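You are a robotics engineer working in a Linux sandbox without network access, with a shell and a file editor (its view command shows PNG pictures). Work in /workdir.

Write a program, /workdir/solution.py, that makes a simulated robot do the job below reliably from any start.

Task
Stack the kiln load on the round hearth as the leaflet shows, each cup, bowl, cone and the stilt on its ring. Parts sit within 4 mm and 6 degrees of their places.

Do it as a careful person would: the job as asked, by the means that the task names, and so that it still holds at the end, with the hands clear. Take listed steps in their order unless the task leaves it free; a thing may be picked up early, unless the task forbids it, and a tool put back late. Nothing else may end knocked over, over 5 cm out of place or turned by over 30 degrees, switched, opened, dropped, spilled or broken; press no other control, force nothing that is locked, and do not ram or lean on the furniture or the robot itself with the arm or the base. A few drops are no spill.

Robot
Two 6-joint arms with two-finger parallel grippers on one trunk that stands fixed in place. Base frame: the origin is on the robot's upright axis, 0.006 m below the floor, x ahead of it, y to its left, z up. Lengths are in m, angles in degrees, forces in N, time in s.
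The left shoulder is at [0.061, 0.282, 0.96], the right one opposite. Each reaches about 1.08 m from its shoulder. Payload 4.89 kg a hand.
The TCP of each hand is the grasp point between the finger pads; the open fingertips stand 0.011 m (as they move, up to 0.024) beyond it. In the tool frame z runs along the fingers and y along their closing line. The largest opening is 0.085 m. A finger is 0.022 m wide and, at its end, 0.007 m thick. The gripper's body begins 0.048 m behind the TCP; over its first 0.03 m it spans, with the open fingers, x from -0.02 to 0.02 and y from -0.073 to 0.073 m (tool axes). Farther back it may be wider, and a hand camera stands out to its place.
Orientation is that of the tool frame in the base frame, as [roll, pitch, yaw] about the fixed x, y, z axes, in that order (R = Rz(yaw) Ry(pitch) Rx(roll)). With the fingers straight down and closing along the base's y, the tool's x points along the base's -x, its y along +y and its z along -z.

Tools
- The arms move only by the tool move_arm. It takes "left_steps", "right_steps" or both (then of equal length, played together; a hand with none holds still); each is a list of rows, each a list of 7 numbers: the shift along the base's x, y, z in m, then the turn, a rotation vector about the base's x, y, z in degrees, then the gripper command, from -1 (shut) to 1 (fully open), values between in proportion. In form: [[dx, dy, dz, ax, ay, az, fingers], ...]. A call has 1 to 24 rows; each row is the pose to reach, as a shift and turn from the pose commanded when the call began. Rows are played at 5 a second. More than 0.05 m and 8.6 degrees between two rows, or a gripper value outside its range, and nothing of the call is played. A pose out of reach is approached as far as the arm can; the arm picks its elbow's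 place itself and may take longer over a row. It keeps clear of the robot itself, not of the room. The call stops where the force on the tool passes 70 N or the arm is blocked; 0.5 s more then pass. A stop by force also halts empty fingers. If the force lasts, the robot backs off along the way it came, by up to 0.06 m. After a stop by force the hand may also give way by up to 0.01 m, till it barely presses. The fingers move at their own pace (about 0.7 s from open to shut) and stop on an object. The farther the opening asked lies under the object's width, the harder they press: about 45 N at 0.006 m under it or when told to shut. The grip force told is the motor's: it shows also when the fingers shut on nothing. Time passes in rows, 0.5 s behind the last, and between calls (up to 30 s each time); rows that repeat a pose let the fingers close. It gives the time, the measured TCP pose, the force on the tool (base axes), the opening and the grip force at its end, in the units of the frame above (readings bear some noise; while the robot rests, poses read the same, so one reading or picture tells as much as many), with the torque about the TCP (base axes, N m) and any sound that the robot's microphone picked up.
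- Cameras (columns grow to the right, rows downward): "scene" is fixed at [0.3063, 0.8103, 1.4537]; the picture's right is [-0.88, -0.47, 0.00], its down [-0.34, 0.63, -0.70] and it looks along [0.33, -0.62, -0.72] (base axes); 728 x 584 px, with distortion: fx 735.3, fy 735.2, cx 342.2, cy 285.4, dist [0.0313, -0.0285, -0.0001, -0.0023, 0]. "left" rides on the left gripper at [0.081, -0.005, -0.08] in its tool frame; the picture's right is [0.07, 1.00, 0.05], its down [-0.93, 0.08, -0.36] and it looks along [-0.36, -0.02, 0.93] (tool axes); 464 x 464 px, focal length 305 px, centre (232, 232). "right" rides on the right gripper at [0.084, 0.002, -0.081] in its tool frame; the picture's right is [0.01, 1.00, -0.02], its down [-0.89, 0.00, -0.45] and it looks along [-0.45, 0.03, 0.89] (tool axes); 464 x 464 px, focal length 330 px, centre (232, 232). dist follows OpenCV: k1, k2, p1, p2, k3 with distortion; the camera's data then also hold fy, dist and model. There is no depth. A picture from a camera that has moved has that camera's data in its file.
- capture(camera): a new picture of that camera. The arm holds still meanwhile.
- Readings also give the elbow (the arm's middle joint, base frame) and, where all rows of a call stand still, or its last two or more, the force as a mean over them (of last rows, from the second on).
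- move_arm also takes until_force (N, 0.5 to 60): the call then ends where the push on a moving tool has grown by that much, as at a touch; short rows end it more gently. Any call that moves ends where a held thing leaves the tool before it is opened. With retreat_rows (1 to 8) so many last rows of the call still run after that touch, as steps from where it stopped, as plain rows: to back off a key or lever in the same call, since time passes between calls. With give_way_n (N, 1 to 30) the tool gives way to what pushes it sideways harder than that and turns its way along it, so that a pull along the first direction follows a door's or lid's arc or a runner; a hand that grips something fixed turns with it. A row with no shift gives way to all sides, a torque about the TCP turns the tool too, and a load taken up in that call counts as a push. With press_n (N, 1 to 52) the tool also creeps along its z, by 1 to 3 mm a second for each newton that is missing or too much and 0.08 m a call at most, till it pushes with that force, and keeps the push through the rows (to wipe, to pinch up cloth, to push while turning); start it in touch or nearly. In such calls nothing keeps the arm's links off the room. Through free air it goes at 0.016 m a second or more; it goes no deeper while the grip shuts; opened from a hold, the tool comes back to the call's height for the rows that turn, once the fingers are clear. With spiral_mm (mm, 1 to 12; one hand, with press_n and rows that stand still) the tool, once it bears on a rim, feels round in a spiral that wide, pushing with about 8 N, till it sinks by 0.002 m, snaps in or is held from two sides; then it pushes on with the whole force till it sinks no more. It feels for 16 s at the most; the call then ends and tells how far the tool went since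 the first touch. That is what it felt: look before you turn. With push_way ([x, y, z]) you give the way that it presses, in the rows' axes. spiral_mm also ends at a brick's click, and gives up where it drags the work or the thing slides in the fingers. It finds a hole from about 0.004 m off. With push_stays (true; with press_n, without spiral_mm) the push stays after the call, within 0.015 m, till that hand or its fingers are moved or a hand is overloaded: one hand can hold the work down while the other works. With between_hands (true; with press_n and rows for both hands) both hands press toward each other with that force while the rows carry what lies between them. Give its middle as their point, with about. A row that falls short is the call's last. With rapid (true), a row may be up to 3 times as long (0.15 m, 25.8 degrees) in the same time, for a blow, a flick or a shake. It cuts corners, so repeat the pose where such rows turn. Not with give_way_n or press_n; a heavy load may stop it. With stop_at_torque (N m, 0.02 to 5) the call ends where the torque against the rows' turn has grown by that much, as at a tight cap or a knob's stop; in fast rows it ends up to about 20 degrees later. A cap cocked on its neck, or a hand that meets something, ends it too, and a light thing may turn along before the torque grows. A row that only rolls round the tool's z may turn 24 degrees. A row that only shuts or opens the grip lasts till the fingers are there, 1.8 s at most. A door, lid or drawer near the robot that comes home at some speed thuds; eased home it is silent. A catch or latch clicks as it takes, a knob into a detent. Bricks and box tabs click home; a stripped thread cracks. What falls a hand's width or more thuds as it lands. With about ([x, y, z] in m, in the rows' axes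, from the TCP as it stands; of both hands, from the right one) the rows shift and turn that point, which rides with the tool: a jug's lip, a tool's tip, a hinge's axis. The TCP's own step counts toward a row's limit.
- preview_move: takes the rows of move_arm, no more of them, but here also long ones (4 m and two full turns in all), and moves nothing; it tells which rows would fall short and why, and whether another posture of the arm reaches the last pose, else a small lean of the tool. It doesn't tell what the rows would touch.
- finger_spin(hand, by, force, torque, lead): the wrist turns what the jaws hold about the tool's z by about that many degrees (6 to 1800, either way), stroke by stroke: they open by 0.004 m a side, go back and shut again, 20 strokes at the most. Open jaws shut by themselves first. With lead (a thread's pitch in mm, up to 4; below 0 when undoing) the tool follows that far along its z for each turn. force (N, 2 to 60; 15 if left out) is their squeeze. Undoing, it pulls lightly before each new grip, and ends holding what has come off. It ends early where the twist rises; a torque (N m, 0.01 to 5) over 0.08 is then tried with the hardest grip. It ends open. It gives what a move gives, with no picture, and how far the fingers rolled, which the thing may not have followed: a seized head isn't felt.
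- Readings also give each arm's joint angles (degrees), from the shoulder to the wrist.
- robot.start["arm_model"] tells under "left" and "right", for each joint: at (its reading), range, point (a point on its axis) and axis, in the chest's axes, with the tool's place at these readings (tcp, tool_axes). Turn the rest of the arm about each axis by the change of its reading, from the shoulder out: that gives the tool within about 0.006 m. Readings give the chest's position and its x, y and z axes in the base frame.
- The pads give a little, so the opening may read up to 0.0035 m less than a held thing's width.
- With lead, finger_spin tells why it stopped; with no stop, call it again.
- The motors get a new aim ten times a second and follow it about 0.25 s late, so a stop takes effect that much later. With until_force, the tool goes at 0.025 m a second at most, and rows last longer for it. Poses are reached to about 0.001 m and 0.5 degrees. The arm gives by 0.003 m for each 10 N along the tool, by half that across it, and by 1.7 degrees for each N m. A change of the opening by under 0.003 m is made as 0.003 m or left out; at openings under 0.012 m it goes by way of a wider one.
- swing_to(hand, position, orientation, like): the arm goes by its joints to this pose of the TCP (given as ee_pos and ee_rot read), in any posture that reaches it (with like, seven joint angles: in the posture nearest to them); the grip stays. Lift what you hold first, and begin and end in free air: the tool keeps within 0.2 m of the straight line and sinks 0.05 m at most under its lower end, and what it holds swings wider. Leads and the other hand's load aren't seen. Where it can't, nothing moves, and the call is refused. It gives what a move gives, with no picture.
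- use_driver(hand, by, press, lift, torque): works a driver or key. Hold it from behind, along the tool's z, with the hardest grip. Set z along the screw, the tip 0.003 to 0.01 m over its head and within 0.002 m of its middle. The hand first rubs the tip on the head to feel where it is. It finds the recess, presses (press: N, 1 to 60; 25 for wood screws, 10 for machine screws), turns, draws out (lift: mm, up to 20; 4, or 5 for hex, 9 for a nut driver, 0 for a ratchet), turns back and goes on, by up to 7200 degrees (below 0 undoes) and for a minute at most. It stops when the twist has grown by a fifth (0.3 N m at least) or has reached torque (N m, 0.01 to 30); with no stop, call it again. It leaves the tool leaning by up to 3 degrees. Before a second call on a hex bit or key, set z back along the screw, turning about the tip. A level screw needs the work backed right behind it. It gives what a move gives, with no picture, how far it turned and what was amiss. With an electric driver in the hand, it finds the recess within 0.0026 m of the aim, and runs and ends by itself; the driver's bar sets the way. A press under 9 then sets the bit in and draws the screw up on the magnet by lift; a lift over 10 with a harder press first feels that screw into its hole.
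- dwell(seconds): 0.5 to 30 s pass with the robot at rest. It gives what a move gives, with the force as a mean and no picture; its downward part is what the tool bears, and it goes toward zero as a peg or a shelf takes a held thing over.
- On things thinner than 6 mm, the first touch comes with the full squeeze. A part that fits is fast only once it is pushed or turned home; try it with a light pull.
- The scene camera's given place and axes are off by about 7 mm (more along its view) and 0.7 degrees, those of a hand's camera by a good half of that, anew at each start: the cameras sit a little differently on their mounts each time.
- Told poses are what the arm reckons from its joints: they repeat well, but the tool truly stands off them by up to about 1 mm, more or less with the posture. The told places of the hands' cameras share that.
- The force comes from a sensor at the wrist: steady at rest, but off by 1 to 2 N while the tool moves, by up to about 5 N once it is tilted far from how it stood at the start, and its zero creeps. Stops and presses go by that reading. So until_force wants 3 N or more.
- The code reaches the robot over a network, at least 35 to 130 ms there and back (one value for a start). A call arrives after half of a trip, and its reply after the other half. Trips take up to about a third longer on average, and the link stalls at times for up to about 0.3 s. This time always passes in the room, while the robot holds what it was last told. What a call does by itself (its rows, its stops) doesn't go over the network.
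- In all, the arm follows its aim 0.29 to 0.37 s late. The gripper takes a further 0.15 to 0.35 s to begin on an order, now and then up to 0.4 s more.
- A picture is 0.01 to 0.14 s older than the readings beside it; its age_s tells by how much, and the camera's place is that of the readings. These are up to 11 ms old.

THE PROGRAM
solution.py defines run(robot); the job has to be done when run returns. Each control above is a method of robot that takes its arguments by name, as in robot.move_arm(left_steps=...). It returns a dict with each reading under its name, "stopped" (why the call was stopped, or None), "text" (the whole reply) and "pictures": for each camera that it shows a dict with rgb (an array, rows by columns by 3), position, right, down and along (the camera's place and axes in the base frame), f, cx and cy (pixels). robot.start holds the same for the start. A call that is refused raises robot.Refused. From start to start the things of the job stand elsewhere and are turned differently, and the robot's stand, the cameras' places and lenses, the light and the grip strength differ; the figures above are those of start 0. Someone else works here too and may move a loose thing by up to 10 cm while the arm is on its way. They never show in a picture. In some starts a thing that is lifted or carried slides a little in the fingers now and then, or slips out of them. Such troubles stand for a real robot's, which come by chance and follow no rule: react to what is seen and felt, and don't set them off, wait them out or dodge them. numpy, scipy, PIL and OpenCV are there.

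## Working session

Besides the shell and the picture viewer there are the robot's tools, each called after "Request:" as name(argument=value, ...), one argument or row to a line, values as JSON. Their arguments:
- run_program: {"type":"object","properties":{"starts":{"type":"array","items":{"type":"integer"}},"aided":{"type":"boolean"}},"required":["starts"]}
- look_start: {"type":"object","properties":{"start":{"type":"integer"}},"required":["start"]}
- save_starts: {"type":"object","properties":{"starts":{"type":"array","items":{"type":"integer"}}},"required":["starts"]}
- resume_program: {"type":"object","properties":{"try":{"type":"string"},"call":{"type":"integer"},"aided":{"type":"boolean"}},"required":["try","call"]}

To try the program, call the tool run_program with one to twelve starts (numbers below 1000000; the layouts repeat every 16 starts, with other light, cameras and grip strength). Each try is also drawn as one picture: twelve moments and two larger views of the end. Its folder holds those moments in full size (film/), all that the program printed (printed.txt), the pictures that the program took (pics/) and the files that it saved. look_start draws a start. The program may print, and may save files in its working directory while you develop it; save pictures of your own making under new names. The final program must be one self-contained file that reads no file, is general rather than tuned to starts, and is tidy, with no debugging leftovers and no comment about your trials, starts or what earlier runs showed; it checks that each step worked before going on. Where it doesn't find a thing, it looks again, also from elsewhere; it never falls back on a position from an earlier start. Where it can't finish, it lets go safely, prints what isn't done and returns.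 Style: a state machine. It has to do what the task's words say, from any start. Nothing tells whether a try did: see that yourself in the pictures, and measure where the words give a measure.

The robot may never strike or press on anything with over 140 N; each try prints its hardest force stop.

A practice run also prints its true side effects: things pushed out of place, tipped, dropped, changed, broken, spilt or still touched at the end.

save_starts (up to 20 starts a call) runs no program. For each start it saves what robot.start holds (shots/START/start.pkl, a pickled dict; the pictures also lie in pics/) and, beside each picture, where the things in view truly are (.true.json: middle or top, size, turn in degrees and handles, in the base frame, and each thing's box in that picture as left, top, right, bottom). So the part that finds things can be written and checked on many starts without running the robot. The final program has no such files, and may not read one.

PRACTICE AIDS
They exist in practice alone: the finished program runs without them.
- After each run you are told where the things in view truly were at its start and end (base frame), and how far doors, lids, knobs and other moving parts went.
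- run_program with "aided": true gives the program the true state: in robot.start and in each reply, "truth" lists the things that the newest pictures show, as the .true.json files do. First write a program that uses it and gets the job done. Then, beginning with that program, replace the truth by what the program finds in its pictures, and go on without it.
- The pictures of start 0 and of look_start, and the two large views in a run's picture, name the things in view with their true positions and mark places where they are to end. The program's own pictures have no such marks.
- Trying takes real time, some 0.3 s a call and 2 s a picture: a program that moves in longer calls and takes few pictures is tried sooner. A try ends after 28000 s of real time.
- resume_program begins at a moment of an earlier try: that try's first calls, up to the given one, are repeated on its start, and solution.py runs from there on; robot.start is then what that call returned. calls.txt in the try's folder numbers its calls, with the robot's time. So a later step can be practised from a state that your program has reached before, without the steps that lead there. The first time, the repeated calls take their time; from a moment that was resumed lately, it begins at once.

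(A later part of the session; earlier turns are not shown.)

```bash
cd /workdir && cat dev/p3_shape.py
```

```text
# --------------------------------------------------------------------------
# The kit. Proportions are in kit units of about a millimetre; how long a unit
# is across and upwards is measured at run time.
# --------------------------------------------------------------------------

RING_CIRCLE, RING_RADIUS, MIDDLE_RING_RADIUS = 52.0, 25.9, 14.55
PIN_CIRCLE, HOLE_RADIUS, PIN_RADIUS, PIN_LENGTH, PEG_LENGTH = 66.0, 6.7, 5.6, 19.8, 10.0
DISC_RADIUS = {"hearth": 94.4, "shelf": 85.0}
HEARTH_HEIGHT, SHELF_THICKNESS = 30.0, 9.8


def polygon(radius, z, sides=32, x=0.0, y=0.0, first=0.0):
    angles = np.radians(first) + np.arange(sides) * 2 * np.pi / sides
    return np.column_stack([x + radius * np.cos(angles), y + radius * np.sin(angles),
                            np.full(sides, float(z))])


def revolved(profile, **options):
    return np.array([polygon(max(radius, 0.01), z, **options) for radius, z in profile])


class Shape:
    """A mesh of stacked polygons, which tells the edges that show from a viewpoint."""

    def __init__(self, lofts):
        starts, ends, normals, triangles = [], [], [], []
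        for rings in lofts:
            ahead = np.roll(rings, -1, axis=1)
            faces = unit(np.cross(ahead[:-1] - rings[1:], ahead[1:] - rings[:-1]))
            starts += [rings[1:-1], rings[:-1]]
            ends += [ahead[1:-1], rings[1:]]
            normals += [np.stack([faces[:-1], faces[1:]], axis=2),
                        np.stack([np.roll(faces, 1, axis=1), faces], axis=2)]
            triangles += [np.stack([rings[:-1], ahead[:-1], ahead[1:]], axis=2),
                          np.stack([rings[:-1], ahead[1:], rings[1:]], axis=2)]
        self.starts = np.vstack([a.reshape(-1, 3) for a in starts])
        self.spans = np.vstack([a.reshape(-1, 3) for a in ends]) - self.starts
        self.sides = np.vstack([a.reshape(-1, 2, 3) for a in normals])
        self.sharp = (self.sides[:, 0] * self.sides[:, 1]).sum(axis=1) < 0.5
        self.triangles = np.vstack([a.reshape(-1, 3, 3) for a in triangles])

    def hidden(self, eye, points):
        corners = self.triangles - eye
        corners = corners[np.linalg.det(corners) < -1e-10]
        shares = np.einsum("pk,tkc->ptc", points - eye, np.linalg.inv(corners), optimize=True)
        return ((shares.min(axis=2) > 0) & (shares.sum(axis=2) > 1 + 0.004 / norm(eye))).any(axis=1)

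    def contour(self, eye, count=120):
        """Evenly spread points on the visible outlines and creases, with their tangents."""
        facing = np.einsum("esk,ek->es", self.sides, eye - self.starts) > 0
        shown = (facing[:, 0] != facing[:, 1]) | (self.sharp & facing.all(axis=1))
        starts, spans = self.starts[shown], self.spans[shown]
        lengths = np.linalg.norm(np.cross(spans, unit(eye - starts)), axis=1)
        marks = np.cumsum(lengths)
        wanted = (np.arange(count) + 0.5) / count * marks[-1]
        edge = np.searchsorted(marks, wanted)
        points = starts[edge] + spans[edge] * ((marks[edge] - wanted) / lengths[edge])[:, None]
        visible = ~self.hidden(eye, points)
        return points[visible], unit(spans[edge])[visible]


class Kind:
    """A sort of small part. Its frame lies in the middle of its foot, z along its axis.

    period: degrees after which it looks the same, 0 if it is round.
    probes: points that show its colour from any side.
    bulk:   (radius, top) of cylinders that enclose it.
    grip:   (width, height, distance from the axis) of where the pads take it.
    """

    def __init__(self, name, scale, lofts, colour, probes, bulk, grip, period=0):
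        self.name, self.colour, self.period = name, colour, period
        self.shape = Shape([rings * scale for rings in lofts])
        self.probes = np.vstack(probes) * scale
        self.bulk = np.array(bulk) * scale[1:]
        self.corners = np.vstack([polygon(radius, z, 12) for radius, z in [(self.bulk[0, 0], 0), *self.bulk]])
        self.radius, self.height = self.bulk.max(axis=0)
        self.width, self.grip_height, self.grip_offset = np.array(grip) * scale[[0, 2, 0]]
        self.middle = UP * self.height / 2

    def contour(self, eye):
        points, tangents = self.shape.contour(eye)
        return points, tangents, np.zeros(len(points), bool)


class Disc:
    """The hearth or a shelf. Its frame lies in the middle of its top, x towards a peg or hole."""

    period = 120
    middle = np.zeros(3)

    def __init__(self, name, scale):
        self.name = name
        self.radius = DISC_RADIUS[name] * scale[0]
        self.height = (SHELF_THICKNESS if name == "shelf" else HEARTH_HEIGHT) * scale[2]
        self.width = self.height
        self.bulk = [(self.radius, 0.0)]
        self.corners = np.vstack([polygon(self.radius, 0), polygon(self.radius, -self.height)])
        circles = [(0, 0, DISC_RADIUS[name], 48, False), (0, 0, MIDDLE_RING_RADIUS, 20, True)]
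        circles += [(RING_CIRCLE, angle, RING_RADIUS, 36, True) for angle in (60, 180, 300)]
        if name == "shelf":
            circles += [(PIN_CIRCLE, angle, HOLE_RADIUS, 8, False) for angle in (0, 120, 240)]
        self.points = scale * np.vstack([distance * heading(angle) + polygon(radius, 0, count)
                                         for distance, angle, radius, count, _ in circles])
        self.outward = np.vstack([polygon(1, 0, circle[3]) for circle in circles])
        self.lines = np.concatenate([np.full(*circle[3:]) for circle in circles])

    def contour(self, eye):
        shown = np.ones(len(self.points), bool)
        shown[:48] = ((eye - self.points) * self.outward).sum(axis=1)[:48] < 0
        return self.points[shown], np.cross(UP, self.outward[shown]), self.lines[shown]


def build_kit(across, upwards):
    """Models of all parts, for the given lengths of a kit unit."""
    scale = np.array([across, across, upwards])

    def prop(name, top):
        body = top - PIN_LENGTH
        profile = [(0, 0), (12.4, 0), (12.4, body), (PIN_RADIUS, body), (PIN_RADIUS, top - 3.7),
                   (3.9, top), (0, top)]
        return Kind(name, scale, [revolved(profile)], "tan",
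                    [polygon(7, body - 3, 5), polygon(3, 20, 3)],
                    [(12.2, body), (PIN_RADIUS, top)], (24.0, body - 16, 0))

    cup = [(0, 0), (15.4, 0), (18.7, 8), (20.4, 22), (20.7, 40), (20.4, 54.4), (19.4, 55.4),
           (16.9, 54.6), (16.9, 22), (15.4, 8), (12, 4.5), (0, 4)]
    bowl = [(0, 0), (15.7, 0), (21.1, 8), (23.8, 17), (24.5, 25), (24.8, 32.8), (23.8, 33.8),
            (21.3, 32.7), (21, 17), (15.7, 6), (11, 4), (0, 4)]
    pot = [(0, 0), (24.5, 0), (27.1, 6), (27.4, 16), (25.6, 25), (20.2, 33), (18.3, 38), (18.3, 42.8),
           (15, 42.6), (23, 25), (23, 8), (19, 4.5), (0, 4)]
    cone = [revolved([(0, 0), (11.1, 0), (11.1, 11.8), (9.6, 13.3), (0, 13.3)]),
            np.array([polygon(radius, z, 3, x, first=60)
                      for radius, z, x in ((8.3, 13.3, 0), (2.7, 43.3, 3.7), (0.01, 43.3, 3.7))])]
    leg = np.array([[7.8, -4.7, 0], [24.3, -4.7, 0], [24.3, 4.7, 0], [7.8, 4.7, 0], [4.6, 8, 0]])
    star = np.vstack([leg @ turn(UP * angle).T for angle in (0, 120, 240)])
    stilt_top = [np.array([star * size + z * UP for size, z in ((1e-3, 9.9), (1, 9.9), (1, 10), (1e-3, 10))])]

    kinds = [
        Disc("hearth", scale), Disc("shelf", scale), prop("tall prop", 87.8), prop("short prop", 74.1),
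        Kind("cup", scale, [revolved(cup)], "blue", [polygon(16, 50, 8)], [(20.6, 55.5)], (40.5, 41, 0)),
        Kind("bowl", scale, [revolved(bowl)], "rim", [polygon(23, 33.5, 12)], [(24.7, 33.7)], (48.6, 26, 0)),
        Kind("pot", scale, [revolved(pot)], "red", [polygon(22, 20, 8)], [(27.3, 28), (21, 43.6)], (54, 19, 0)),
        Kind("cone", scale, cone, "pink", [polygon(1.5, 20, 3), polygon(1, 27, 2)],
             [(11.1, 13.3), (7.5, 43.4)], (22, 8, 0), period=360),
        Kind("stilt", scale, stilt_top, "white", [polygon(8, 10, 12)], [(24.7, 15.6)], (9.2, 5, 20), period=120),
    ]
    return {kind.name: kind for kind in kinds}


# --------------------------------------------------------------------------
# Fitting models to pictures
# --------------------------------------------------------------------------

Sighting = namedtuple("Sighting", "kind pose quality")
Match = namedtuple("Match", "points pixels normals offsets weights")
GOOD_FIT, SURE_FIT = 0.55, 0.64


def freedoms(shifts=(), turns=()):
    """Ways in which a fit may move a model: about 3 mm along, or 6 degrees about, each axis."""
    return np.array([[*(0.003 * axis), 0, 0, 0] for axis in shifts]
                    + [[0, 0, 0, *(6.0 * axis)] for axis in turns])


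def standing(kind, height_free=False):
    return freedoms(np.eye(3)[:2 + height_free], [UP] if kind.period else [])


def outline(kind, pose, view):
    points, tangents, lines = kind.contour((view.eye - pose.p) @ pose.R)
    return placed(points, pose), tangents @ pose.R.T, lines


def in_sight(kind, pose, view, share=0.8):
    return view.shows(view.project(placed(kind.corners, pose))).mean() > share


def pixel_size(pose, views):
    return min(norm(view.eye - pose.p) / view.focal for view in views)


def match(kind, pose, view, reach):
    """Pair the model's contour with the edges within `reach` pixels of it."""
    points, tangents, lines = outline(kind, pose, view)
    pixels, normals = view.normals(points, tangents)
    offsets, strengths = view.edges_near(pixels, normals, reach)
    weights = ramp(strengths, 5, 16)
    if lines.any():
        offsets[lines], strengths = view.edges_near(pixels[lines], normals[lines], reach, lines=True)
        weights[lines] = ramp(strengths, 1, 6)
    shown = view.shows(pixels)
    return Match(*(values[shown] for values in (points, pixels, normals, offsets, weights)))


def fit(kind, pose, views, moves, reaches=(3.5, 2.5, 2)):
    """Refine a pose on the edges. The quality is the share of the contour that is borne out."""
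    quality = 0.0
    blur = max(1.0, 0.0007 / pixel_size(pose, views))
    for reach in blur * np.array(reaches):
        pivot = placed(kind.middle, pose)
        matches = [match(kind, pose, view, reach) for view in views]
        if sum(len(m.points) for m in matches) < 20:
            return Sighting(kind, pose, 0.0)
        slopes = []
        for view, m in zip(views, matches):
            motion = moves[:, None, :3] + np.cross(np.radians(moves[:, None, 3:]), m.points - pivot)
            change = (view.project(m.points + 0.01 * motion) - m.pixels) / 0.01
            slopes.append((change * m.normals).sum(axis=2).T)
        slopes = np.vstack(slopes)
        offsets = np.concatenate([m.offsets for m in matches])
        weights = np.concatenate([m.weights for m in matches])
        step = np.zeros(len(moves))
        for spread in (reach / 2, reach / 3, 0.6 * blur, 0.5 * blur):
            weighted = slopes.T * weights / (1 + ((offsets - slopes @ step) / spread) ** 2)
            step = np.linalg.solve(weighted @ slopes + np.eye(len(moves)), weighted @ offsets)
        shift, spin = (step @ moves)[:3], turn((step @ moves)[3:])
        pose = Pose(pivot + shift + spin @ (pose.p - pivot), spin @ pose.R)
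        quality = float(np.mean(weights * ramp(np.abs(offsets - slopes @ step) / blur, 1.5, 0.8)))
    return Sighting(kind, pose, quality)


def lattice(radius, step, axes=np.eye(3)[:2]):
    """Shifts on a square grid within a circle."""
    ticks = np.arange(-int(radius / step), int(radius / step) + 1) * step
    grid = np.stack(np.meshgrid(ticks, ticks), axis=-1).reshape(-1, 2)
    return grid[np.linalg.norm(grid, axis=1) <= radius + 1e-9] @ axes


def best_poses(kind, poses, shifts, views, count=1):
    """The poses, each with its best shift, whose contours lie best on the pictures' edges."""
    ranked = []
    for pose in poses:
        score = np.zeros(len(shifts))
        for view in views:
            points, tangents, lines = outline(kind, pose, view)
            nx, ny = view.normals(points, tangents)[1].T
            pixels = view.project(points + shifts[:, None])
            field = sample(view.edge_field, pixels)
            support = field[..., 0] * (nx * nx - ny * ny) + field[..., 1] * 2 * nx * ny
            if lines.any():
                support[:, lines] = sample(view.colours["line"], pixels[:, lines])
            score += (support * view.shows(pixels)).mean(axis=1)
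        ranked.append((score.max(), shifted(pose, shifts[score.argmax()])))
    return [pose for _, pose in sorted(ranked, key=lambda entry: -entry[0])[:count]]


def best_fit(kind, poses, views, moves):
    return max((fit(kind, pose, views, moves) for pose in poses), key=lambda seen: seen.quality)


def locate(kind, pose, views, radius, any_yaw=False, height_free=False):
    """Find a thing that stands within a radius of a pose."""
    yaws = np.linspace(0, kind.period, 24, endpoint=False) if any_yaw and kind.period else [0]
    poses = [Pose(pose.p, turn(UP * yaw) @ pose.R) for yaw in yaws]
    poses = best_poses(kind, poses, lattice(radius, 2 * pixel_size(pose, views)), views, count=3)
    return best_fit(kind, poses, views, standing(kind, height_free))


def colour_scores(kind, axes, feet, views):
    """How well a part at each of these places would account for the colours seen there."""
    probes = kind.probes @ axes.T
    halo = probes.mean(axis=0) + polygon(apart(kind.corners @ axes.T, probes.mean(axis=0)).max() + 0.009, 0, 6)
    total, seen = np.zeros(len(feet)), np.zeros(len(feet))
    for view in views:
        near = view.shows(view.project(feet + probes.mean(axis=0)))
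        pixels = view.project(feet[near, None] + np.vstack([probes, halo]))
        values = sample(cv2.dilate(view.colours[kind.colour], square(3)), pixels)
        shown = view.shows(pixels[:, :len(probes)]).all(axis=1)
        total[near] += shown * (values[:, :len(probes)].mean(axis=1) - 0.6 * values[:, len(probes):].mean(axis=1))
        seen[near] += shown
    return total / np.maximum(seen, 1)


def peaks(places, scores, least, spacing, most):
    found = []
    scores = scores.copy()
    while len(scores) and len(found) < most and scores.max() > least:
        crest = (apart(places, places[scores.argmax()]) < spacing / 2) & (scores > scores.max() - 0.1)
        found.append(np.array([*places[crest, :2].mean(axis=0), places[scores.argmax(), 2]]))
        scores[apart(places, found[-1]) < spacing] = 0
    return found


def nearest_views(kind, pose, views, count=3):
    showing = [view for view in views if in_sight(kind, pose, view)]
    return sorted(showing, key=lambda view: norm(view.eye - pose.p))[:count]


def detect_standing(kind, feet, views):
    """Fits of a kind at those of the places where its colour shows."""
    found = []
    for foot in peaks(feet, colour_scores(kind, np.eye(3), feet, views), 0.4, 0.02, 14):
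        chosen = nearest_views(kind, upright(foot), views)
        if chosen:
            found.append(locate(kind, upright(foot), chosen, 0.009, any_yaw=True))
    return found


def round_patches(view):
    """The large, bright, round patches in a picture taken from above: pixel and roundness."""
    level, cell, half = view.eye[2] - 0.5, 0.003, 130
    middle = view.on_level(view.centre, level)
    ticks = np.arange(-half, half + 1) * cell
    ground = middle + np.stack([*np.meshgrid(ticks, ticks), np.zeros((len(ticks),) * 2)], axis=-1)
    red = cv2.GaussianBlur(np.log(sample(view.rgb[..., 0], view.project(ground)) + 20), (0, 0), 1)
    dx, dy = (cv2.Sobel(red, cv2.CV_32F, *order) for order in ((1, 0), (0, 1)))
    size = np.sqrt(dx * dx + dy * dy + 0.25)
    best = np.zeros_like(red)
    for radius in range(19, 52):
        x, y = np.meshgrid(*[np.arange(-radius - 1, radius + 2.0)] * 2)
        ring = ramp(np.abs(np.hypot(x, y) - radius), 1, 0)
        ring /= -ring.sum() * radius
        best = np.maximum(best, cv2.filter2D(dx / size, -1, x * ring, borderType=cv2.BORDER_CONSTANT)
                          + cv2.filter2D(dy / size, -1, y * ring, borderType=cv2.BORDER_CONSTANT))
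    ground, best = ground.reshape(-1, 3), best.ravel()
    return [(view.project(p), best[apart(ground, p) < 0.01].max())
            for p in peaks(ground, best, 0.55, 0.08, 5)]


def find_disc_row(views):
    """Rough middles of the right shelf, the hearth and the left shelf, or None."""
    patches = [(view, *patch) for view in views for patch in round_patches(view)]
    if len(patches) < 4:
        return None
    roundness = np.array([patch[2] for patch in patches])

    def spots(z):
        return np.array([view.on_level(pixel, z) for view, pixel, _ in patches])

    def agreement(z):
        return ramp(apart(spots(z)[:, None], spots(z)), 0.04, 0).sum() - len(patches)

    level = max(np.arange(0.55, 1.0, 0.004), key=agreement)
    if agreement(level) < 1:
        return None
    discs = sorted(peaks(spots(level), roundness, 0, 0.1, 8), key=lambda p: p[1])
    rows = [row for row in combinations(discs, 3)
            if all(0.16 < apart(row[1], end) < 0.42 for end in row[::2])
            and angle_between(row[1] - row[0], row[2] - row[1]) < 50]
    return max(rows, default=None,
               key=lambda row: sum(roundness[apart(spots(level), p) < 0.06].max() for p in row))


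def adjust(discs, across, sightings):
    """Fit the discs' poses, the kit's size and the cameras' seats to all pictures at once.

    sightings: (view, index of the disc, its model points in kit units, Match).
    """
    cameras = list(dict.fromkeys(view.camera for view, *_ in sightings))
    seat_spread = np.tile([0.005] * 3 + [0.4] * 3, len(cameras))

    def unpack(x):
        for camera, trim in zip(cameras, x[13:].reshape(-1, 6)):
            camera.seat = Pose(trim[:3].copy(), turn(trim[3:]))
        return [upright(row[:3], row[3]) for row in x[:12].reshape(3, 4)], x[12]

    def misfit(x):
        poses, size = unpack(x)
        errors = [m.weights * (((view.project(placed(points * size, poses[i])) - m.pixels)
                                * m.normals).sum(axis=1) - m.offsets)
                  for view, i, points, m in sightings]
        return np.concatenate([*errors, x[13:] / seat_spread])

    first = np.concatenate([*([*disc.p, yaw_of(disc)] for disc in discs), [across], 0 * seat_spread])
    sizes = np.concatenate([np.tile([0.001] * 3 + [1], 3), [1e-5], seat_spread / 4])
    return unpack(least_squares(misfit, first, x_scale=sizes, loss="soft_l1", f_scale=0.4, max_nfev=25).x)


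def calibrate(row, views):
    """From rough middles: the three discs' poses and the length of a kit unit across."""
    names = ("shelf", "hearth", "shelf")

    def sight(across, i, view, radius):
        disc = Disc(names[i], np.full(3, across))
        return locate(disc, upright(row[i]), [view], radius, any_yaw=True, height_free=True)

    pairs = [(i, view) for i, view in product(range(3), views)
             if view.shows(view.project(row[i] + polygon(0.07, 0, 8))).mean() > 0.8]
    if {i for i, _ in pairs} != {0, 1, 2}:
        return None
    closest = min(pairs, key=lambda pair: apart(pair[1].eye, row[pair[0]]) + (pair[0] == 1))
    trials = [(sight(across, *closest, 0.016), across) for across in np.arange(0.82e-3, 1.32e-3, 0.05e-3)]
    seen, across = max(trials, key=lambda trial: trial[0].quality)
    across *= (closest[1].eye - row[closest[0]])[2] / (closest[1].eye - seen.pose.p)[2]
    discs, sightings = [None] * 3, []
    for i, view in pairs:
        seen = sight(across, i, view, 0.02)
        seen = fit(seen.kind, seen.pose, [view], standing(seen.kind, True))
        if seen.quality > GOOD_FIT:
            m = match(seen.kind, seen.pose, view, 2)
            sightings.append((view, i, placed(m.points, inverse(seen.pose)) / across, m))
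            discs[i] = seen.pose
    counts = Counter(view.camera for view in {view for view, *_ in sightings})
    if any(disc is None for disc in discs) or len(counts) < 2 or min(counts.values()) < 3:
        return None
    return adjust(discs, across, sightings)
```

```bash
cd /workdir && cat dev/p4_world.py dev/p5_plan.py
```

```text
# --------------------------------------------------------------------------
# What is known of the bench
# --------------------------------------------------------------------------

class Part:
    """A thing of the kit, where it was last seen."""

    def __init__(self, kind, pose):
        self.kind, self.pose = kind, pose

    @property
    def corners(self):
        return placed(self.kind.corners, self.pose)

    @property
    def middle(self):
        return placed(self.kind.middle, self.pose)

    @property
    def bottom(self):
        return self.corners[:, 2].min()

    @property
    def top(self):
        return self.corners[:, 2].max()

    def columns(self):
        """Upright cylinders (x, y, radius, top) that enclose it."""
        if tilt_of(self.pose) < 15:
            return [(*self.pose.p[:2], radius, self.pose.p[2] + top) for radius, top in self.kind.bulk]
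        spine = placed(np.outer([0.15, 0.5, 0.85], UP * self.kind.height), self.pose)
        return [(*point[:2], 1.15 * self.kind.radius, self.top) for point in spine]

    def overlaps(self, other):
        return (apart(self.middle, other.middle) < 0.8 * (self.kind.radius + other.kind.radius)
                and min(self.top, other.top) - max(self.bottom, other.bottom) > 0.011)

    def may_hide(self, other, eye):
        return self.top > other.bottom + 0.004 and (
            self.bottom > other.top - 0.004 or apart(eye, self.middle) < apart(eye, other.middle))


class Slot:
    """A place in the stack. The offset is in the frame of the disc that it stands on."""

    def __init__(self, kind, level, offset):
        self.kind, self.level, self.offset = kind, level, offset
        self.part = None
        self.attempts = 0

    def __str__(self):
        return f"{self.kind.name} over the {('hearth', 'lower shelf', 'upper shelf')[self.level]}"


class Ground:
    """The bench from above: where its felt is bare, and where foreign things stand on it."""

    CELL, HALF = 0.004, 175

    def __init__(self, middle, back, views, bodies):
        ticks = np.arange(-self.HALF, self.HALF + 1) * self.CELL
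        self.middle = middle
        places = middle + np.stack([*np.meshgrid(ticks, ticks), np.zeros((len(ticks),) * 2)], axis=-1)
        seen, felt = np.zeros((2, *places.shape[:2]), np.uint8)
        for view in views:
            pixels = view.project(places)
            shown = view.without(bodies).shows(pixels)
            seen |= shown
            felt |= shown & (sample(view.colours["felt"], pixels) > 0.5)
        _, labels, sizes, _ = cv2.connectedComponentsWithStats(cv2.morphologyEx(felt, cv2.MORPH_OPEN, square(3)))
        felt = ((sizes[labels, cv2.CC_STAT_AREA] > 0.2 * felt.sum()) & (labels > 0)).astype(np.uint8)
        bench = np.zeros_like(felt)
        stamp(bench, np.vstack([np.argwhere(felt)[:, ::-1], [self.HALF] * 2]), 1)
        inland = self.depth(bench)
        behind = (places - middle) @ back > 0.15
        for corners in bodies:
            stamp(seen, (corners - middle)[:, :2] / self.CELL + self.HALF + 0.5, 0)
        foreign = cv2.morphologyEx(seen & (1 - felt) & ((inland > 0.012) | behind), cv2.MORPH_OPEN, square(3))
        self.distance = self.depth(1 - foreign) - self.depth(foreign)
        self.standing_room = places[(bench > 0) & (self.depth(1 - felt) < 0.045)]
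        self.parking_room = places[::4, ::4][((inland > 0.06) & (self.distance > 0.06))[::4, ::4]]

    def depth(self, mask):
        return self.CELL * cv2.distanceTransform(mask, cv2.DIST_L2, 5).clip(0, 2 * self.HALF)

    def to_foreign(self, points):
        """Distance from above to the nearest foreign thing, negative over one."""
        return sample(self.distance, (points - self.middle)[:, :2] / self.CELL + self.HALF)

    def foreign_top(self, distance):
        """How high a foreign thing may be: the wider, the higher, as with the sloping leaflet."""
        return self.middle[2] + np.clip(0.05 - 2 * distance, 0.05, 0.3)

    def foreign_gap(self, body):
        distance = self.to_foreign(body[:, :3]) - body[:, 3]
        return np.maximum(distance, body[:, 2] - body[:, 3] - self.foreign_top(distance)).min()


def distinct(sightings, taken=()):
    """The good sightings as parts, best first, without those that stand in a better one."""
    parts = []
    for seen in sorted(sightings, key=lambda seen: -seen.quality):
        part = Part(seen.kind, seen.pose)
        if seen.quality > SURE_FIT and not any(part.overlaps(other) for other in [*taken, *parts]):
            parts.append(part)
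    return parts


def measure_upwards(hearth, back, across, views):
    """The upward length of a kit unit with which the tall parts fit the pictures best."""
    def bench_height(upwards):
        return hearth.p[2] - HEARTH_HEIGHT * upwards

    def fitness(upwards):
        kit = build_kit(across, upwards)
        return sum(max(locate(kit[name], at_height(pose, bench_height(upwards)), chosen, 0.006).quality
                       for name in names) for names, pose, chosen in samples)

    feet = Ground(at_height(hearth, bench_height(0.001)).p, back, views, []).standing_room
    samples = []
    for names, count in ((["cup"], 3), (["tall prop", "short prop"], 6)):
        kind = build_kit(across, 0.001)[names[-1]]
        found = sorted(detect_standing(kind, feet, views), key=lambda seen: -seen.quality)[:count]
        samples += [(names, seen.pose, nearest_views(kind, seen.pose, views, 4)) for seen in found]
    samples = [entry for entry in samples if entry[2]]
    trials = np.arange(0.8e-3, 1.21e-3, 0.025e-3)
    scores = np.array([fitness(upwards) for upwards in trials])
    return float(np.average(trials, weights=(scores - 0.93 * scores.max()).clip(1e-9)))


class World:
    """The kit, the stack as the leaflet shows it, and the loose parts on the bench."""

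    def __init__(self, discs, across, views):
        self.rightward = heading(azimuth(discs[0].p - discs[2].p))
        self.back = np.cross(UP, self.rightward)
        self.across, self.upwards = across, measure_upwards(discs[1], self.back, across, views)
        self.kit = build_kit(across, self.upwards)
        self.hearth = Part(self.kit["hearth"], discs[1])
        self.bench = self.hearth.bottom
        self.loose = [Part(self.kit["shelf"], pose) for pose in discs[::2]]
        self.stands = [(*shelf.pose.p[:2], 0.055, shelf.bottom) for shelf in self.loose]
        self.slots = self.lay_out()
        self.survey, self.explained = views, []
        self.map_ground()
        self.take_stock(views)

    def lay_out(self):
        """The places in the order of the leaflet; of three alike, the farthest comes first."""
        hearth = self.hearth.pose

        def middle(name, level, height=0.0, yaw=0.0):
            return [Slot(self.kit[name], level, upright(UP * height, yaw))]

        def three(name, level, circle, first):
            offsets = [circle * self.across * heading(first + step) for step in (0, 120, 240)]
            offsets.sort(key=lambda offset: -norm(placed(offset, hearth)))
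            return [Slot(self.kit[name], level, upright(offset)) for offset in offsets]

        cone_yaw = max((30, 150, 270), key=lambda yaw: hearth.R @ heading(yaw) @ self.rightward)
        slots = []
        for level, (ware, prop) in enumerate((("cup", "tall prop"), ("bowl", "short prop"))):
            slots += middle("cone", level, yaw=cone_yaw) + three(ware, level, RING_CIRCLE, 60)
            slots += three(prop, level, PIN_CIRCLE, 0)
            slots += middle("shelf", level, self.kit[prop].bulk[0, 1] + self.kit["shelf"].height)
        return slots + middle("stilt", 2) + middle("pot", 2, self.kit["stilt"].height)

    @property
    def stacked(self):
        return [self.hearth] + [slot.part for slot in self.slots if slot.part]

    @property
    def discs(self):
        return [part for part in self.stacked if isinstance(part.kind, Disc)]

    @property
    def open_slots(self):
        return [slot for slot in self.slots if not slot.part]

    def on_stack(self, part):
        return apart(part.middle, self.hearth.pose.p) < self.hearth.kind.radius

    def place_of(self, slot):
        return compose(self.discs[slot.level].pose, slot.offset)

    def missing(self):
        return Counter(slot.kind for slot in self.open_slots) - Counter(part.kind for part in self.loose)

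    def map_ground(self):
        self.explained += [part.corners for part in [self.hearth, *self.loose]]
        self.ground = Ground(at_height(self.hearth.pose, self.bench).p, self.back, self.survey, self.explained)

    def clear_view(self, part, view):
        """The picture without what stands before the part."""
        return view.without([other.corners for other in self.stacked + self.loose
                             if other is not part and other.may_hide(part, view.eye)])

    def look_for(self, part, views, radius=0.006, any_yaw=False, share=0.7):
        """Fit a part near its last place. None if no picture shows enough of that place."""
        views = [self.clear_view(part, view) for view in views if in_sight(part.kind, part.pose, view, share)]
        views = [view for view in views if in_sight(part.kind, part.pose, view, share)]
        views.sort(key=lambda view: norm(view.eye - part.pose.p))
        return locate(part.kind, part.pose, views[:3], radius, any_yaw) if views else None

    def drift(self, view):
        """How far the stack seems shifted in a picture, through the arm's error in that posture."""
        disc = self.discs[-1]
        seen = fit(disc.kind, disc.pose, [self.clear_view(disc, view)], freedoms(np.eye(3)[:2]), (4, 3, 2))
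        shift = seen.pose.p - disc.pose.p
        return shift if seen.quality > 0.4 and norm(shift) < 0.004 else np.zeros(3)

    def newcomers(self, views):
        """Fits of the kinds still needed, wherever their colour shows away from the known parts."""
        feet = self.ground.standing_room
        for part in self.stacked + self.loose:
            feet = feet[apart(feet, part.middle) > part.kind.radius]
        rest = [view.without([part.corners for part in self.stacked + self.loose]) for view in views]
        sightings = []
        for kind in dict.fromkeys(slot.kind for slot in self.open_slots if isinstance(slot.kind, Kind)):
            for foot in peaks(feet, colour_scores(kind, np.eye(3), feet, rest), 0.4, 0.02, 16):
                sightings.append(self.look_for(Part(kind, upright(foot)), views, 0.01, any_yaw=True))
        return [seen for seen in sightings if seen]

    def take_stock(self, views):
        """Bring the list of loose parts up to date with new pictures."""
        unseen = []
        for part in [part for part in self.loose if isinstance(part.kind, Kind)]:
            seen = self.look_for(part, views)
            if seen is None:
                unseen.append(part)
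            elif seen.quality > GOOD_FIT:
                part.pose = seen.pose
            else:
                self.loose.remove(part)
        news = False
        for part in distinct(self.newcomers(views), self.stacked + self.loose):
            moved = [old for old in unseen if old.kind is part.kind and apart(old.middle, part.middle) < 0.12]
            if moved and not self.missing()[part.kind]:
                unseen.remove(moved[0])
                self.loose.remove(moved[0])
            if self.missing()[part.kind]:
                self.loose.append(part)
                news = True
        if news:
            self.map_ground()


# --------------------------------------------------------------------------
# Planning. Bodies are sets of balls, one row (x, y, z, radius) each.
# --------------------------------------------------------------------------

LEANS = (-45, -25, 0, 15, 25, 35, 45, 55)
SHELF_LEANS = (90, 68, 62, 56)
FINGER_PLAY = 0.006
SHELF_ENTRY_OPENING, SHELF_PLAY, SHELF_RETREAT = 0.038, 0.0035, 0.036
HEADROOM = 0.02

Stance = namedtuple("Stance", "tool joints cost blockers body")
Move = namedtuple("Move", "part goal slot hand take put cost")


def rest_pose(hand):
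    return Pose(np.array([0.47, 0.64 * SIDE[hand], 1.08]), tool_axes(12 * SIDE[hand], 25))


def balls(points, radius):
    return np.column_stack([points, np.broadcast_to(radius, len(points))])


@lru_cache(maxsize=64)
def finger_points(opening):
    thirds = np.array([[1, 0], [0.5, 0.5], [0, 1]])
    return np.vstack([np.einsum("az,bx,zyxk->aybk", thirds, thirds, block.reshape(2, 2, 2, 3)).reshape(-1, 3)
                      for block in finger_blocks(opening)])


def arm_body(arm, tool, joints, opening):
    """Fingers, gripper, camera, wrist and forearm; only the hand if the joints are not known."""
    hand = np.vstack([balls(finger_points(opening), 0),
                      [[0, 0, -0.1, 0.04], [0, 0, -0.135, 0.042], [0, 0, -0.17, 0.045],
                       [0, 0, -0.205, 0.045], [0, 0, -0.25, 0.055], [-0.05, 0, -0.12, 0.025],
                       [0.055, 0, -0.115, 0.025], [*placed(-0.014 * UP, arm.mount), 0.03]]])
    hand[:, :3] = placed(hand[:, :3], tool)
    if joints is None:
        return hand
    elbow, forearm_end, first_wrist, _, _ = arm_chain(arm.hand, joints)
    return np.vstack([hand, balls(np.linspace(forearm_end, first_wrist, 3), 0.058),
                      balls(np.linspace(elbow, forearm_end, 7), 0.05)])


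def gap_between(body, other):
    distances = np.linalg.norm(body[:, None, :3] - other[:, :3], axis=2)
    return (distances - body[:, 3:] - other[:, 3]).min()


def column_gaps(body, columns):
    """The least distance of a body from each upright cylinder (x, y, radius, top)."""
    sideways = apart(body[:, None, :2], columns[:, :2]) - columns[:, 2]
    above = body[:, 2:3] - columns[:, 3]
    return (np.hypot(sideways.clip(0), above.clip(0)) - body[:, 3:]).min(axis=0)


def open_width(kind):
    return kind.width + 2 * FINGER_PLAY


def backed(tool, distance=SHELF_RETREAT):
    return shifted(tool, -distance * tool.R[:, 2])


def shelf_lift(tool):
    """Poses that lift a shelf off its stand and level the hand as it gains room."""
    slope = turn_between(np.eye(3), turn_onto(tool.R[:, 2], heading(azimuth(tool.R[:, 2]))))
    pad = 0.012 * tool.R[:, 2]
    return [Pose(tool.p + pad - turn(share * slope) @ pad + UP * rise, turn(share * slope) @ tool.R)
            for share, rise in ((0.4, 0.02), (0.55, 0.06), (1.0, 0.14))]


def part_grips(kind, pose):
    """Ways to hold a small part, as (key, tool pose, cost). Grips of one key hold it alike."""
    floor, tip = Part(kind, pose).bottom, fingertip_reach(kind.width)
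    for spin, lean in product(range(0, 360, 60 if kind.grip_offset else 15), LEANS):
        R = pose.R @ tool_axes(spin, lean)
        slant = angle_between(R[:, 2], -UP)
        if slant < 58 and abs(R[2, 1]) < 0.1:
            pad = kind.grip_offset * heading(spin + 3 * (spin % 120)) + UP * kind.grip_height
            tool = Pose(placed(pad, pose) - (tip - 0.011) * R[:, 2], R)
            lowest = tool.p[2] + tip * R[2, 2] - 0.011 * abs(R[2, 0])
            yield ((lean, spin % kind.period if kind.period else 0),
                   shifted(tool, UP * max(0, floor + 0.0025 - lowest)), ((lean - 25) / 60) ** 2)


def shelf_grips(kind, pose, leans):
    """Ways to pinch a shelf's rim. Near the bench there is only room for a slanting hand."""
    half_bite = 0.135 * kind.radius
    for spin, roll, lean in product(range(0, 360, 3), (90, -90), leans):
        R = tool_axes(spin, lean, roll)
        pad = (half_bite - kind.radius) * heading(spin) - UP * kind.height / 2
        grip = Pose(pad - (fingertip_reach(kind.width) - half_bite) * R[:, 2], R)
        yield (roll, spin % 120), compose(pose, grip), ((90 - lean) / 30) ** 4


class Planner:
    """Chooses hands, grips, routes and viewpoints that keep clear of everything known."""

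    def __init__(self, arms):
        self.arms = arms
        self.world = None
        self.resting = {hand: arm_body(arms[hand], rest_pose(hand), joints_for(hand, rest_pose(hand)), 0.05)
                        for hand in HANDS}

    def lift_needed(self, body):
        """How far a body has to rise to pass over all that may be below it."""
        world = self.world
        if world is None:
            return 0.0
        points, radii = body[:, :3], body[:, 3]
        ceiling = np.full(len(body), max([world.stands[0][3]] + [
            part.top for part in world.loose if not world.on_stack(part)]))
        over_stack = apart(points, world.hearth.pose.p) < world.hearth.kind.radius + radii + 0.015
        stack_top = max(part.top for part in world.stacked + world.loose if world.on_stack(part))
        ceiling[over_stack] = ceiling[over_stack].clip(stack_top)
        distance = world.ground.to_foreign(points) - radii
        ceiling = np.maximum(ceiling, (distance < 0.01) * world.ground.foreign_top(distance))
        return max(0.0, (ceiling + HEADROOM + radii - points[:, 2]).max())

    def raised(self, arm, tool, load=None, flipped=False):
        """The pose lifted until the hand and its load, given in the tool frame, are clear."""
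        body = arm_body(arm, tool, joints_for(arm.hand, tool, flipped), FULL_OPENING / 2)
        if load:
            body = np.vstack([body, balls(placed(load.corners, tool), 0)])
        return shifted(tool, UP * self.lift_needed(body))

    def route(self, arm, goal, load=None):
        """Poses that lead straight up, over all things, and to the clear height above a goal."""
        goal = self.raised(arm, goal, load, arm.flipped)
        path = arm.joint_path(goal)
        heights = [self.raised(arm, pose, load, arm.flipped).p[2] for pose in path]
        heights = [max(heights[max(0, i - 1):i + 2]) for i in range(len(path))]
        heights = np.minimum(np.maximum.accumulate(heights), np.maximum.accumulate(heights[::-1])[::-1])
        return [at_height(pose, z) for pose, z in zip(path, heights)] + [goal]

    def viewpoint(self, point, distance, hands=HANDS, bearings=(15,), leans=(25, 35, 45, 55, 65), beside=None):
        """A hand and a pose that look at a point. Bearings are turned inwards from the arm's line."""
        hands = sorted(hands, key=lambda hand: apart(point, shoulder(hand)))
        for lean, bearing, hand in product(leans, bearings, hands):
            arm = self.arms[hand]
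            yaw = azimuth(point - shoulder(hand)) - SIDE[hand] * bearing
            tool = arm.camera_over(point, tool_axes(yaw, lean), distance)
            joints = joints_for(hand, tool)
            if joints is not None:
                body = arm_body(arm, tool, joints, FULL_OPENING)
                other = self.resting[OTHER[hand]] if beside is None else beside
                if self.lift_needed(body) == 0 and gap_between(body, other) > 0.045:
                    return hand, tool
        return None

    def stances(self, part, pose, grips, pinned, putting, foreseen=()):
        """For each hand and grip key, the ways in which the hand can be at the part."""
        world, is_shelf = self.world, isinstance(part.kind, Disc)
        there = Part(part.kind, pose)
        others = [other for other in world.loose if other is not part]
        movable = {other for other in others if isinstance(other.kind, Kind)} - pinned
        crowd = {other for other in others if (putting or isinstance(other.kind, Disc))
                 and apart(other.middle, there.middle) < other.kind.radius + part.kind.radius
                 and other.top > there.bottom}
        owners, columns = zip(*[(other, column) for other in world.stacked + others for column in other.columns()],
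                              *[(None, column) for column in [*world.stands, *foreseen]])
        columns = np.array(columns)
        columns[[owner in world.discs for owner in owners], 3] -= 0.004
        found = {}
        for (key, tool, cost), arm in product(grips, self.arms.values()):
            if not is_shelf:
                path = [(tool, open_width(part.kind))]
            elif putting:
                path = [(pose, part.kind.width + 2 * SHELF_PLAY) for pose in (tool, backed(tool))]
            else:
                path = [(pose, SHELF_ENTRY_OPENING) for pose in (tool, backed(tool), *shelf_lift(tool))]
            joints = [joints_for(arm.hand, pose, is_shelf) for pose, _ in path[:1]]
            if joints[0] is None:
                continue
            joints += [joints_for(arm.hand, pose, is_shelf) for pose, _ in path[1:]]
            body = np.vstack([arm_body(arm, pose, q, opening) for (pose, opening), q in zip(path, joints)])
            gaps, foreign = column_gaps(body, columns), world.ground.foreign_gap(body)
            blockers = crowd | {owner for owner, gap in zip(owners, gaps) if gap < (0.005 if owner in movable else 0.003)}
            load = Part(part.kind, compose(inverse(tool), there.pose))
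            above = self.raised(arm, path[-1][0] if is_shelf and not putting else tool,
                                None if is_shelf and not putting else load, is_shelf)
            if (blockers <= movable and foreign > 0.003 and (body[:, 2] - body[:, 3]).min() > world.bench + 0.002
                    and all(q is not None for q in [*joints, joints_for(arm.hand, above, is_shelf)])
                    and gap_between(body[body[:, 3] > 0], self.resting[OTHER[arm.hand]]) > 0.04):
                cost += (ramp(np.append(gaps, foreign), 0.025, 0) ** 3).sum() * 3 + 10 * len(blockers)
                cost += ramp(joints[0][2], 45, 14) ** 2 + 0.3 * ramp(abs(joints[0][5]), 160, 171)
                found.setdefault((arm.hand, key), []).append(Stance(tool, joints[0], cost, blockers, body))
        return found

    def takes(self, part, pose, pinned, keys=None):
        grips = (shelf_grips(part.kind, pose, SHELF_LEANS) if isinstance(part.kind, Disc)
                 else part_grips(part.kind, pose))
        return self.stances(part, pose, [grip for grip in grips if keys is None or grip[0] in keys], pinned, False)

    def puts(self, part, pose, pinned):
        grips = shelf_grips(part.kind, pose, [90]) if isinstance(part.kind, Disc) else part_grips(part.kind, pose)
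        return self.stances(part, pose, grips, pinned, True)

    @staticmethod
    def pair(part, goal, slot, takes, puts):
        """The cheapest move that takes and puts a part with one grip, or None."""
        return min((Move(part, goal, slot, key[0], take, put,
                         take.cost + put.cost + ((take.joints[5] - put.joints[5]) / 200) ** 2)
                    for key in takes for take, put in product(takes[key], puts.get(key, []))),
                   key=lambda move: move.cost, default=None)

    def free_spots(self, part, near, keep_clear=None):
        """Bare places on the bench with room for the fingers, nearest first."""
        world = self.world
        spots = world.ground.parking_room
        columns = np.array([column for other in world.stacked + world.loose if other is not part
                            for column in other.columns()] + world.stands)
        room = (apart(spots[:, None, :2], columns[:, :2]) - columns[:, 2]).min(axis=1)
        if keep_clear is not None:
            low = keep_clear[keep_clear[:, 2] - keep_clear[:, 3] < world.bench + part.kind.height + 0.03]
            room = np.minimum(room, (apart(spots[:, None], low[:, :3]) - low[:, 3]).min(axis=1, initial=1))
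        spots = spots[room > part.kind.radius + 0.035]
        chosen = []
        for spot in spots[np.argsort(apart(spots, near))]:
            if len(chosen) < 14 and all(apart(spot, other) > 0.06 for other in chosen):
                chosen.append(spot)
        return chosen

    def set_aside(self, part, near, keep_clear):
        """A move that takes a part to a free spot outside a body."""
        pinned = set(self.world.loose)
        takes = self.takes(part, part.pose, pinned)
        for spot in self.free_spots(part, near, keep_clear):
            goal = upright(spot, yaw_of(part.pose))
            aside = takes and self.pair(part, goal, None, takes, self.puts(part, goal, pinned))
            if aside:
                return aside
        return None

    def fetch_out(self):
        """A move that brings forward a part which the grown stack would hem in, or None."""
        world = self.world
        hearth = world.hearth.pose.p
        shadow = balls(np.array([hearth, hearth + 0.25 * world.back]), [0.11, 0.25])

        def ease(part, foreseen):
            takes = self.stances(part, part.pose, part_grips(part.kind, part.pose), set(), False, foreseen)
            return min((take.cost for options in takes.values() for take in options), default=100)

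        for part in world.loose:
            level = max(slot.level for slot in world.slots if slot.kind is part.kind)
            if level and isinstance(part.kind, Kind) and apart(part.middle, hearth) < 0.22:
                height = sum(world.kit[name].height for name in ("tall prop", "short prop"))
                if part.kind.name == "cone":
                    height = world.kit["tall prop"].height
                stack = (*hearth[:2], world.kit["shelf"].radius, hearth[2] + height)
                if ease(part, [stack]) > ease(part, []) + 2.5:
                    aside = self.set_aside(part, hearth - 0.22 * world.back, shadow)
                    if aside:
                        return aside
        return None

    def relay(self, part, takes, puts):
        """A move to a spot from which another grip or the other hand can finish."""
        pinned = set(self.world.loose)
        hands = {hand for hand, _ in takes} & {hand for hand, _ in puts}
        handy = np.array([0.55, 0.4 * np.mean([SIDE[hand] for hand in hands or HANDS]), 0])
        for spot in self.free_spots(part, (part.middle + 2 * handy) / 3):
            for yaw in np.linspace(0, part.kind.period, 6, endpoint=False) if part.kind.period else [0]:
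                goal = upright(spot, yaw)
                first = self.pair(part, goal, None, takes, self.puts(part, goal, pinned))
                if first and self.pair(part, None, None, self.takes(part, goal, pinned), puts):
                    return first
        return None

    def next_move(self, slot):
        """The move that fills a slot, or one that has to come before it; None if there is none."""
        goal = self.world.place_of(slot)
        parts = [part for part in self.world.loose if part.kind is slot.kind]
        pinned = set()
        for _ in range(4):
            options = [(part, self.puts(part, goal, pinned)) for part in parts]
            options = [(part, self.takes(part, part.pose, pinned, {key for _, key in puts}), puts)
                       for part, puts in options]
            moves = [self.pair(part, goal, slot, takes, puts) for part, takes, puts in options]
            if not any(moves) and isinstance(slot.kind, Kind):
                moves = [self.relay(part, self.takes(part, part.pose, pinned), puts)
                         for part, _, puts in options if puts]
            if not any(moves):
                return None
            move = min(filter(None, moves), key=lambda move: move.cost)
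            blockers = [part for part in self.world.loose if part in move.take.blockers | move.put.blockers]
            if not blockers:
                return move
            for blocker in blockers:
                aside = self.set_aside(blocker, blocker.middle, np.vstack([move.take.body, move.put.body]))
                if aside:
                    return aside
            pinned.update(blockers)
        return None
```

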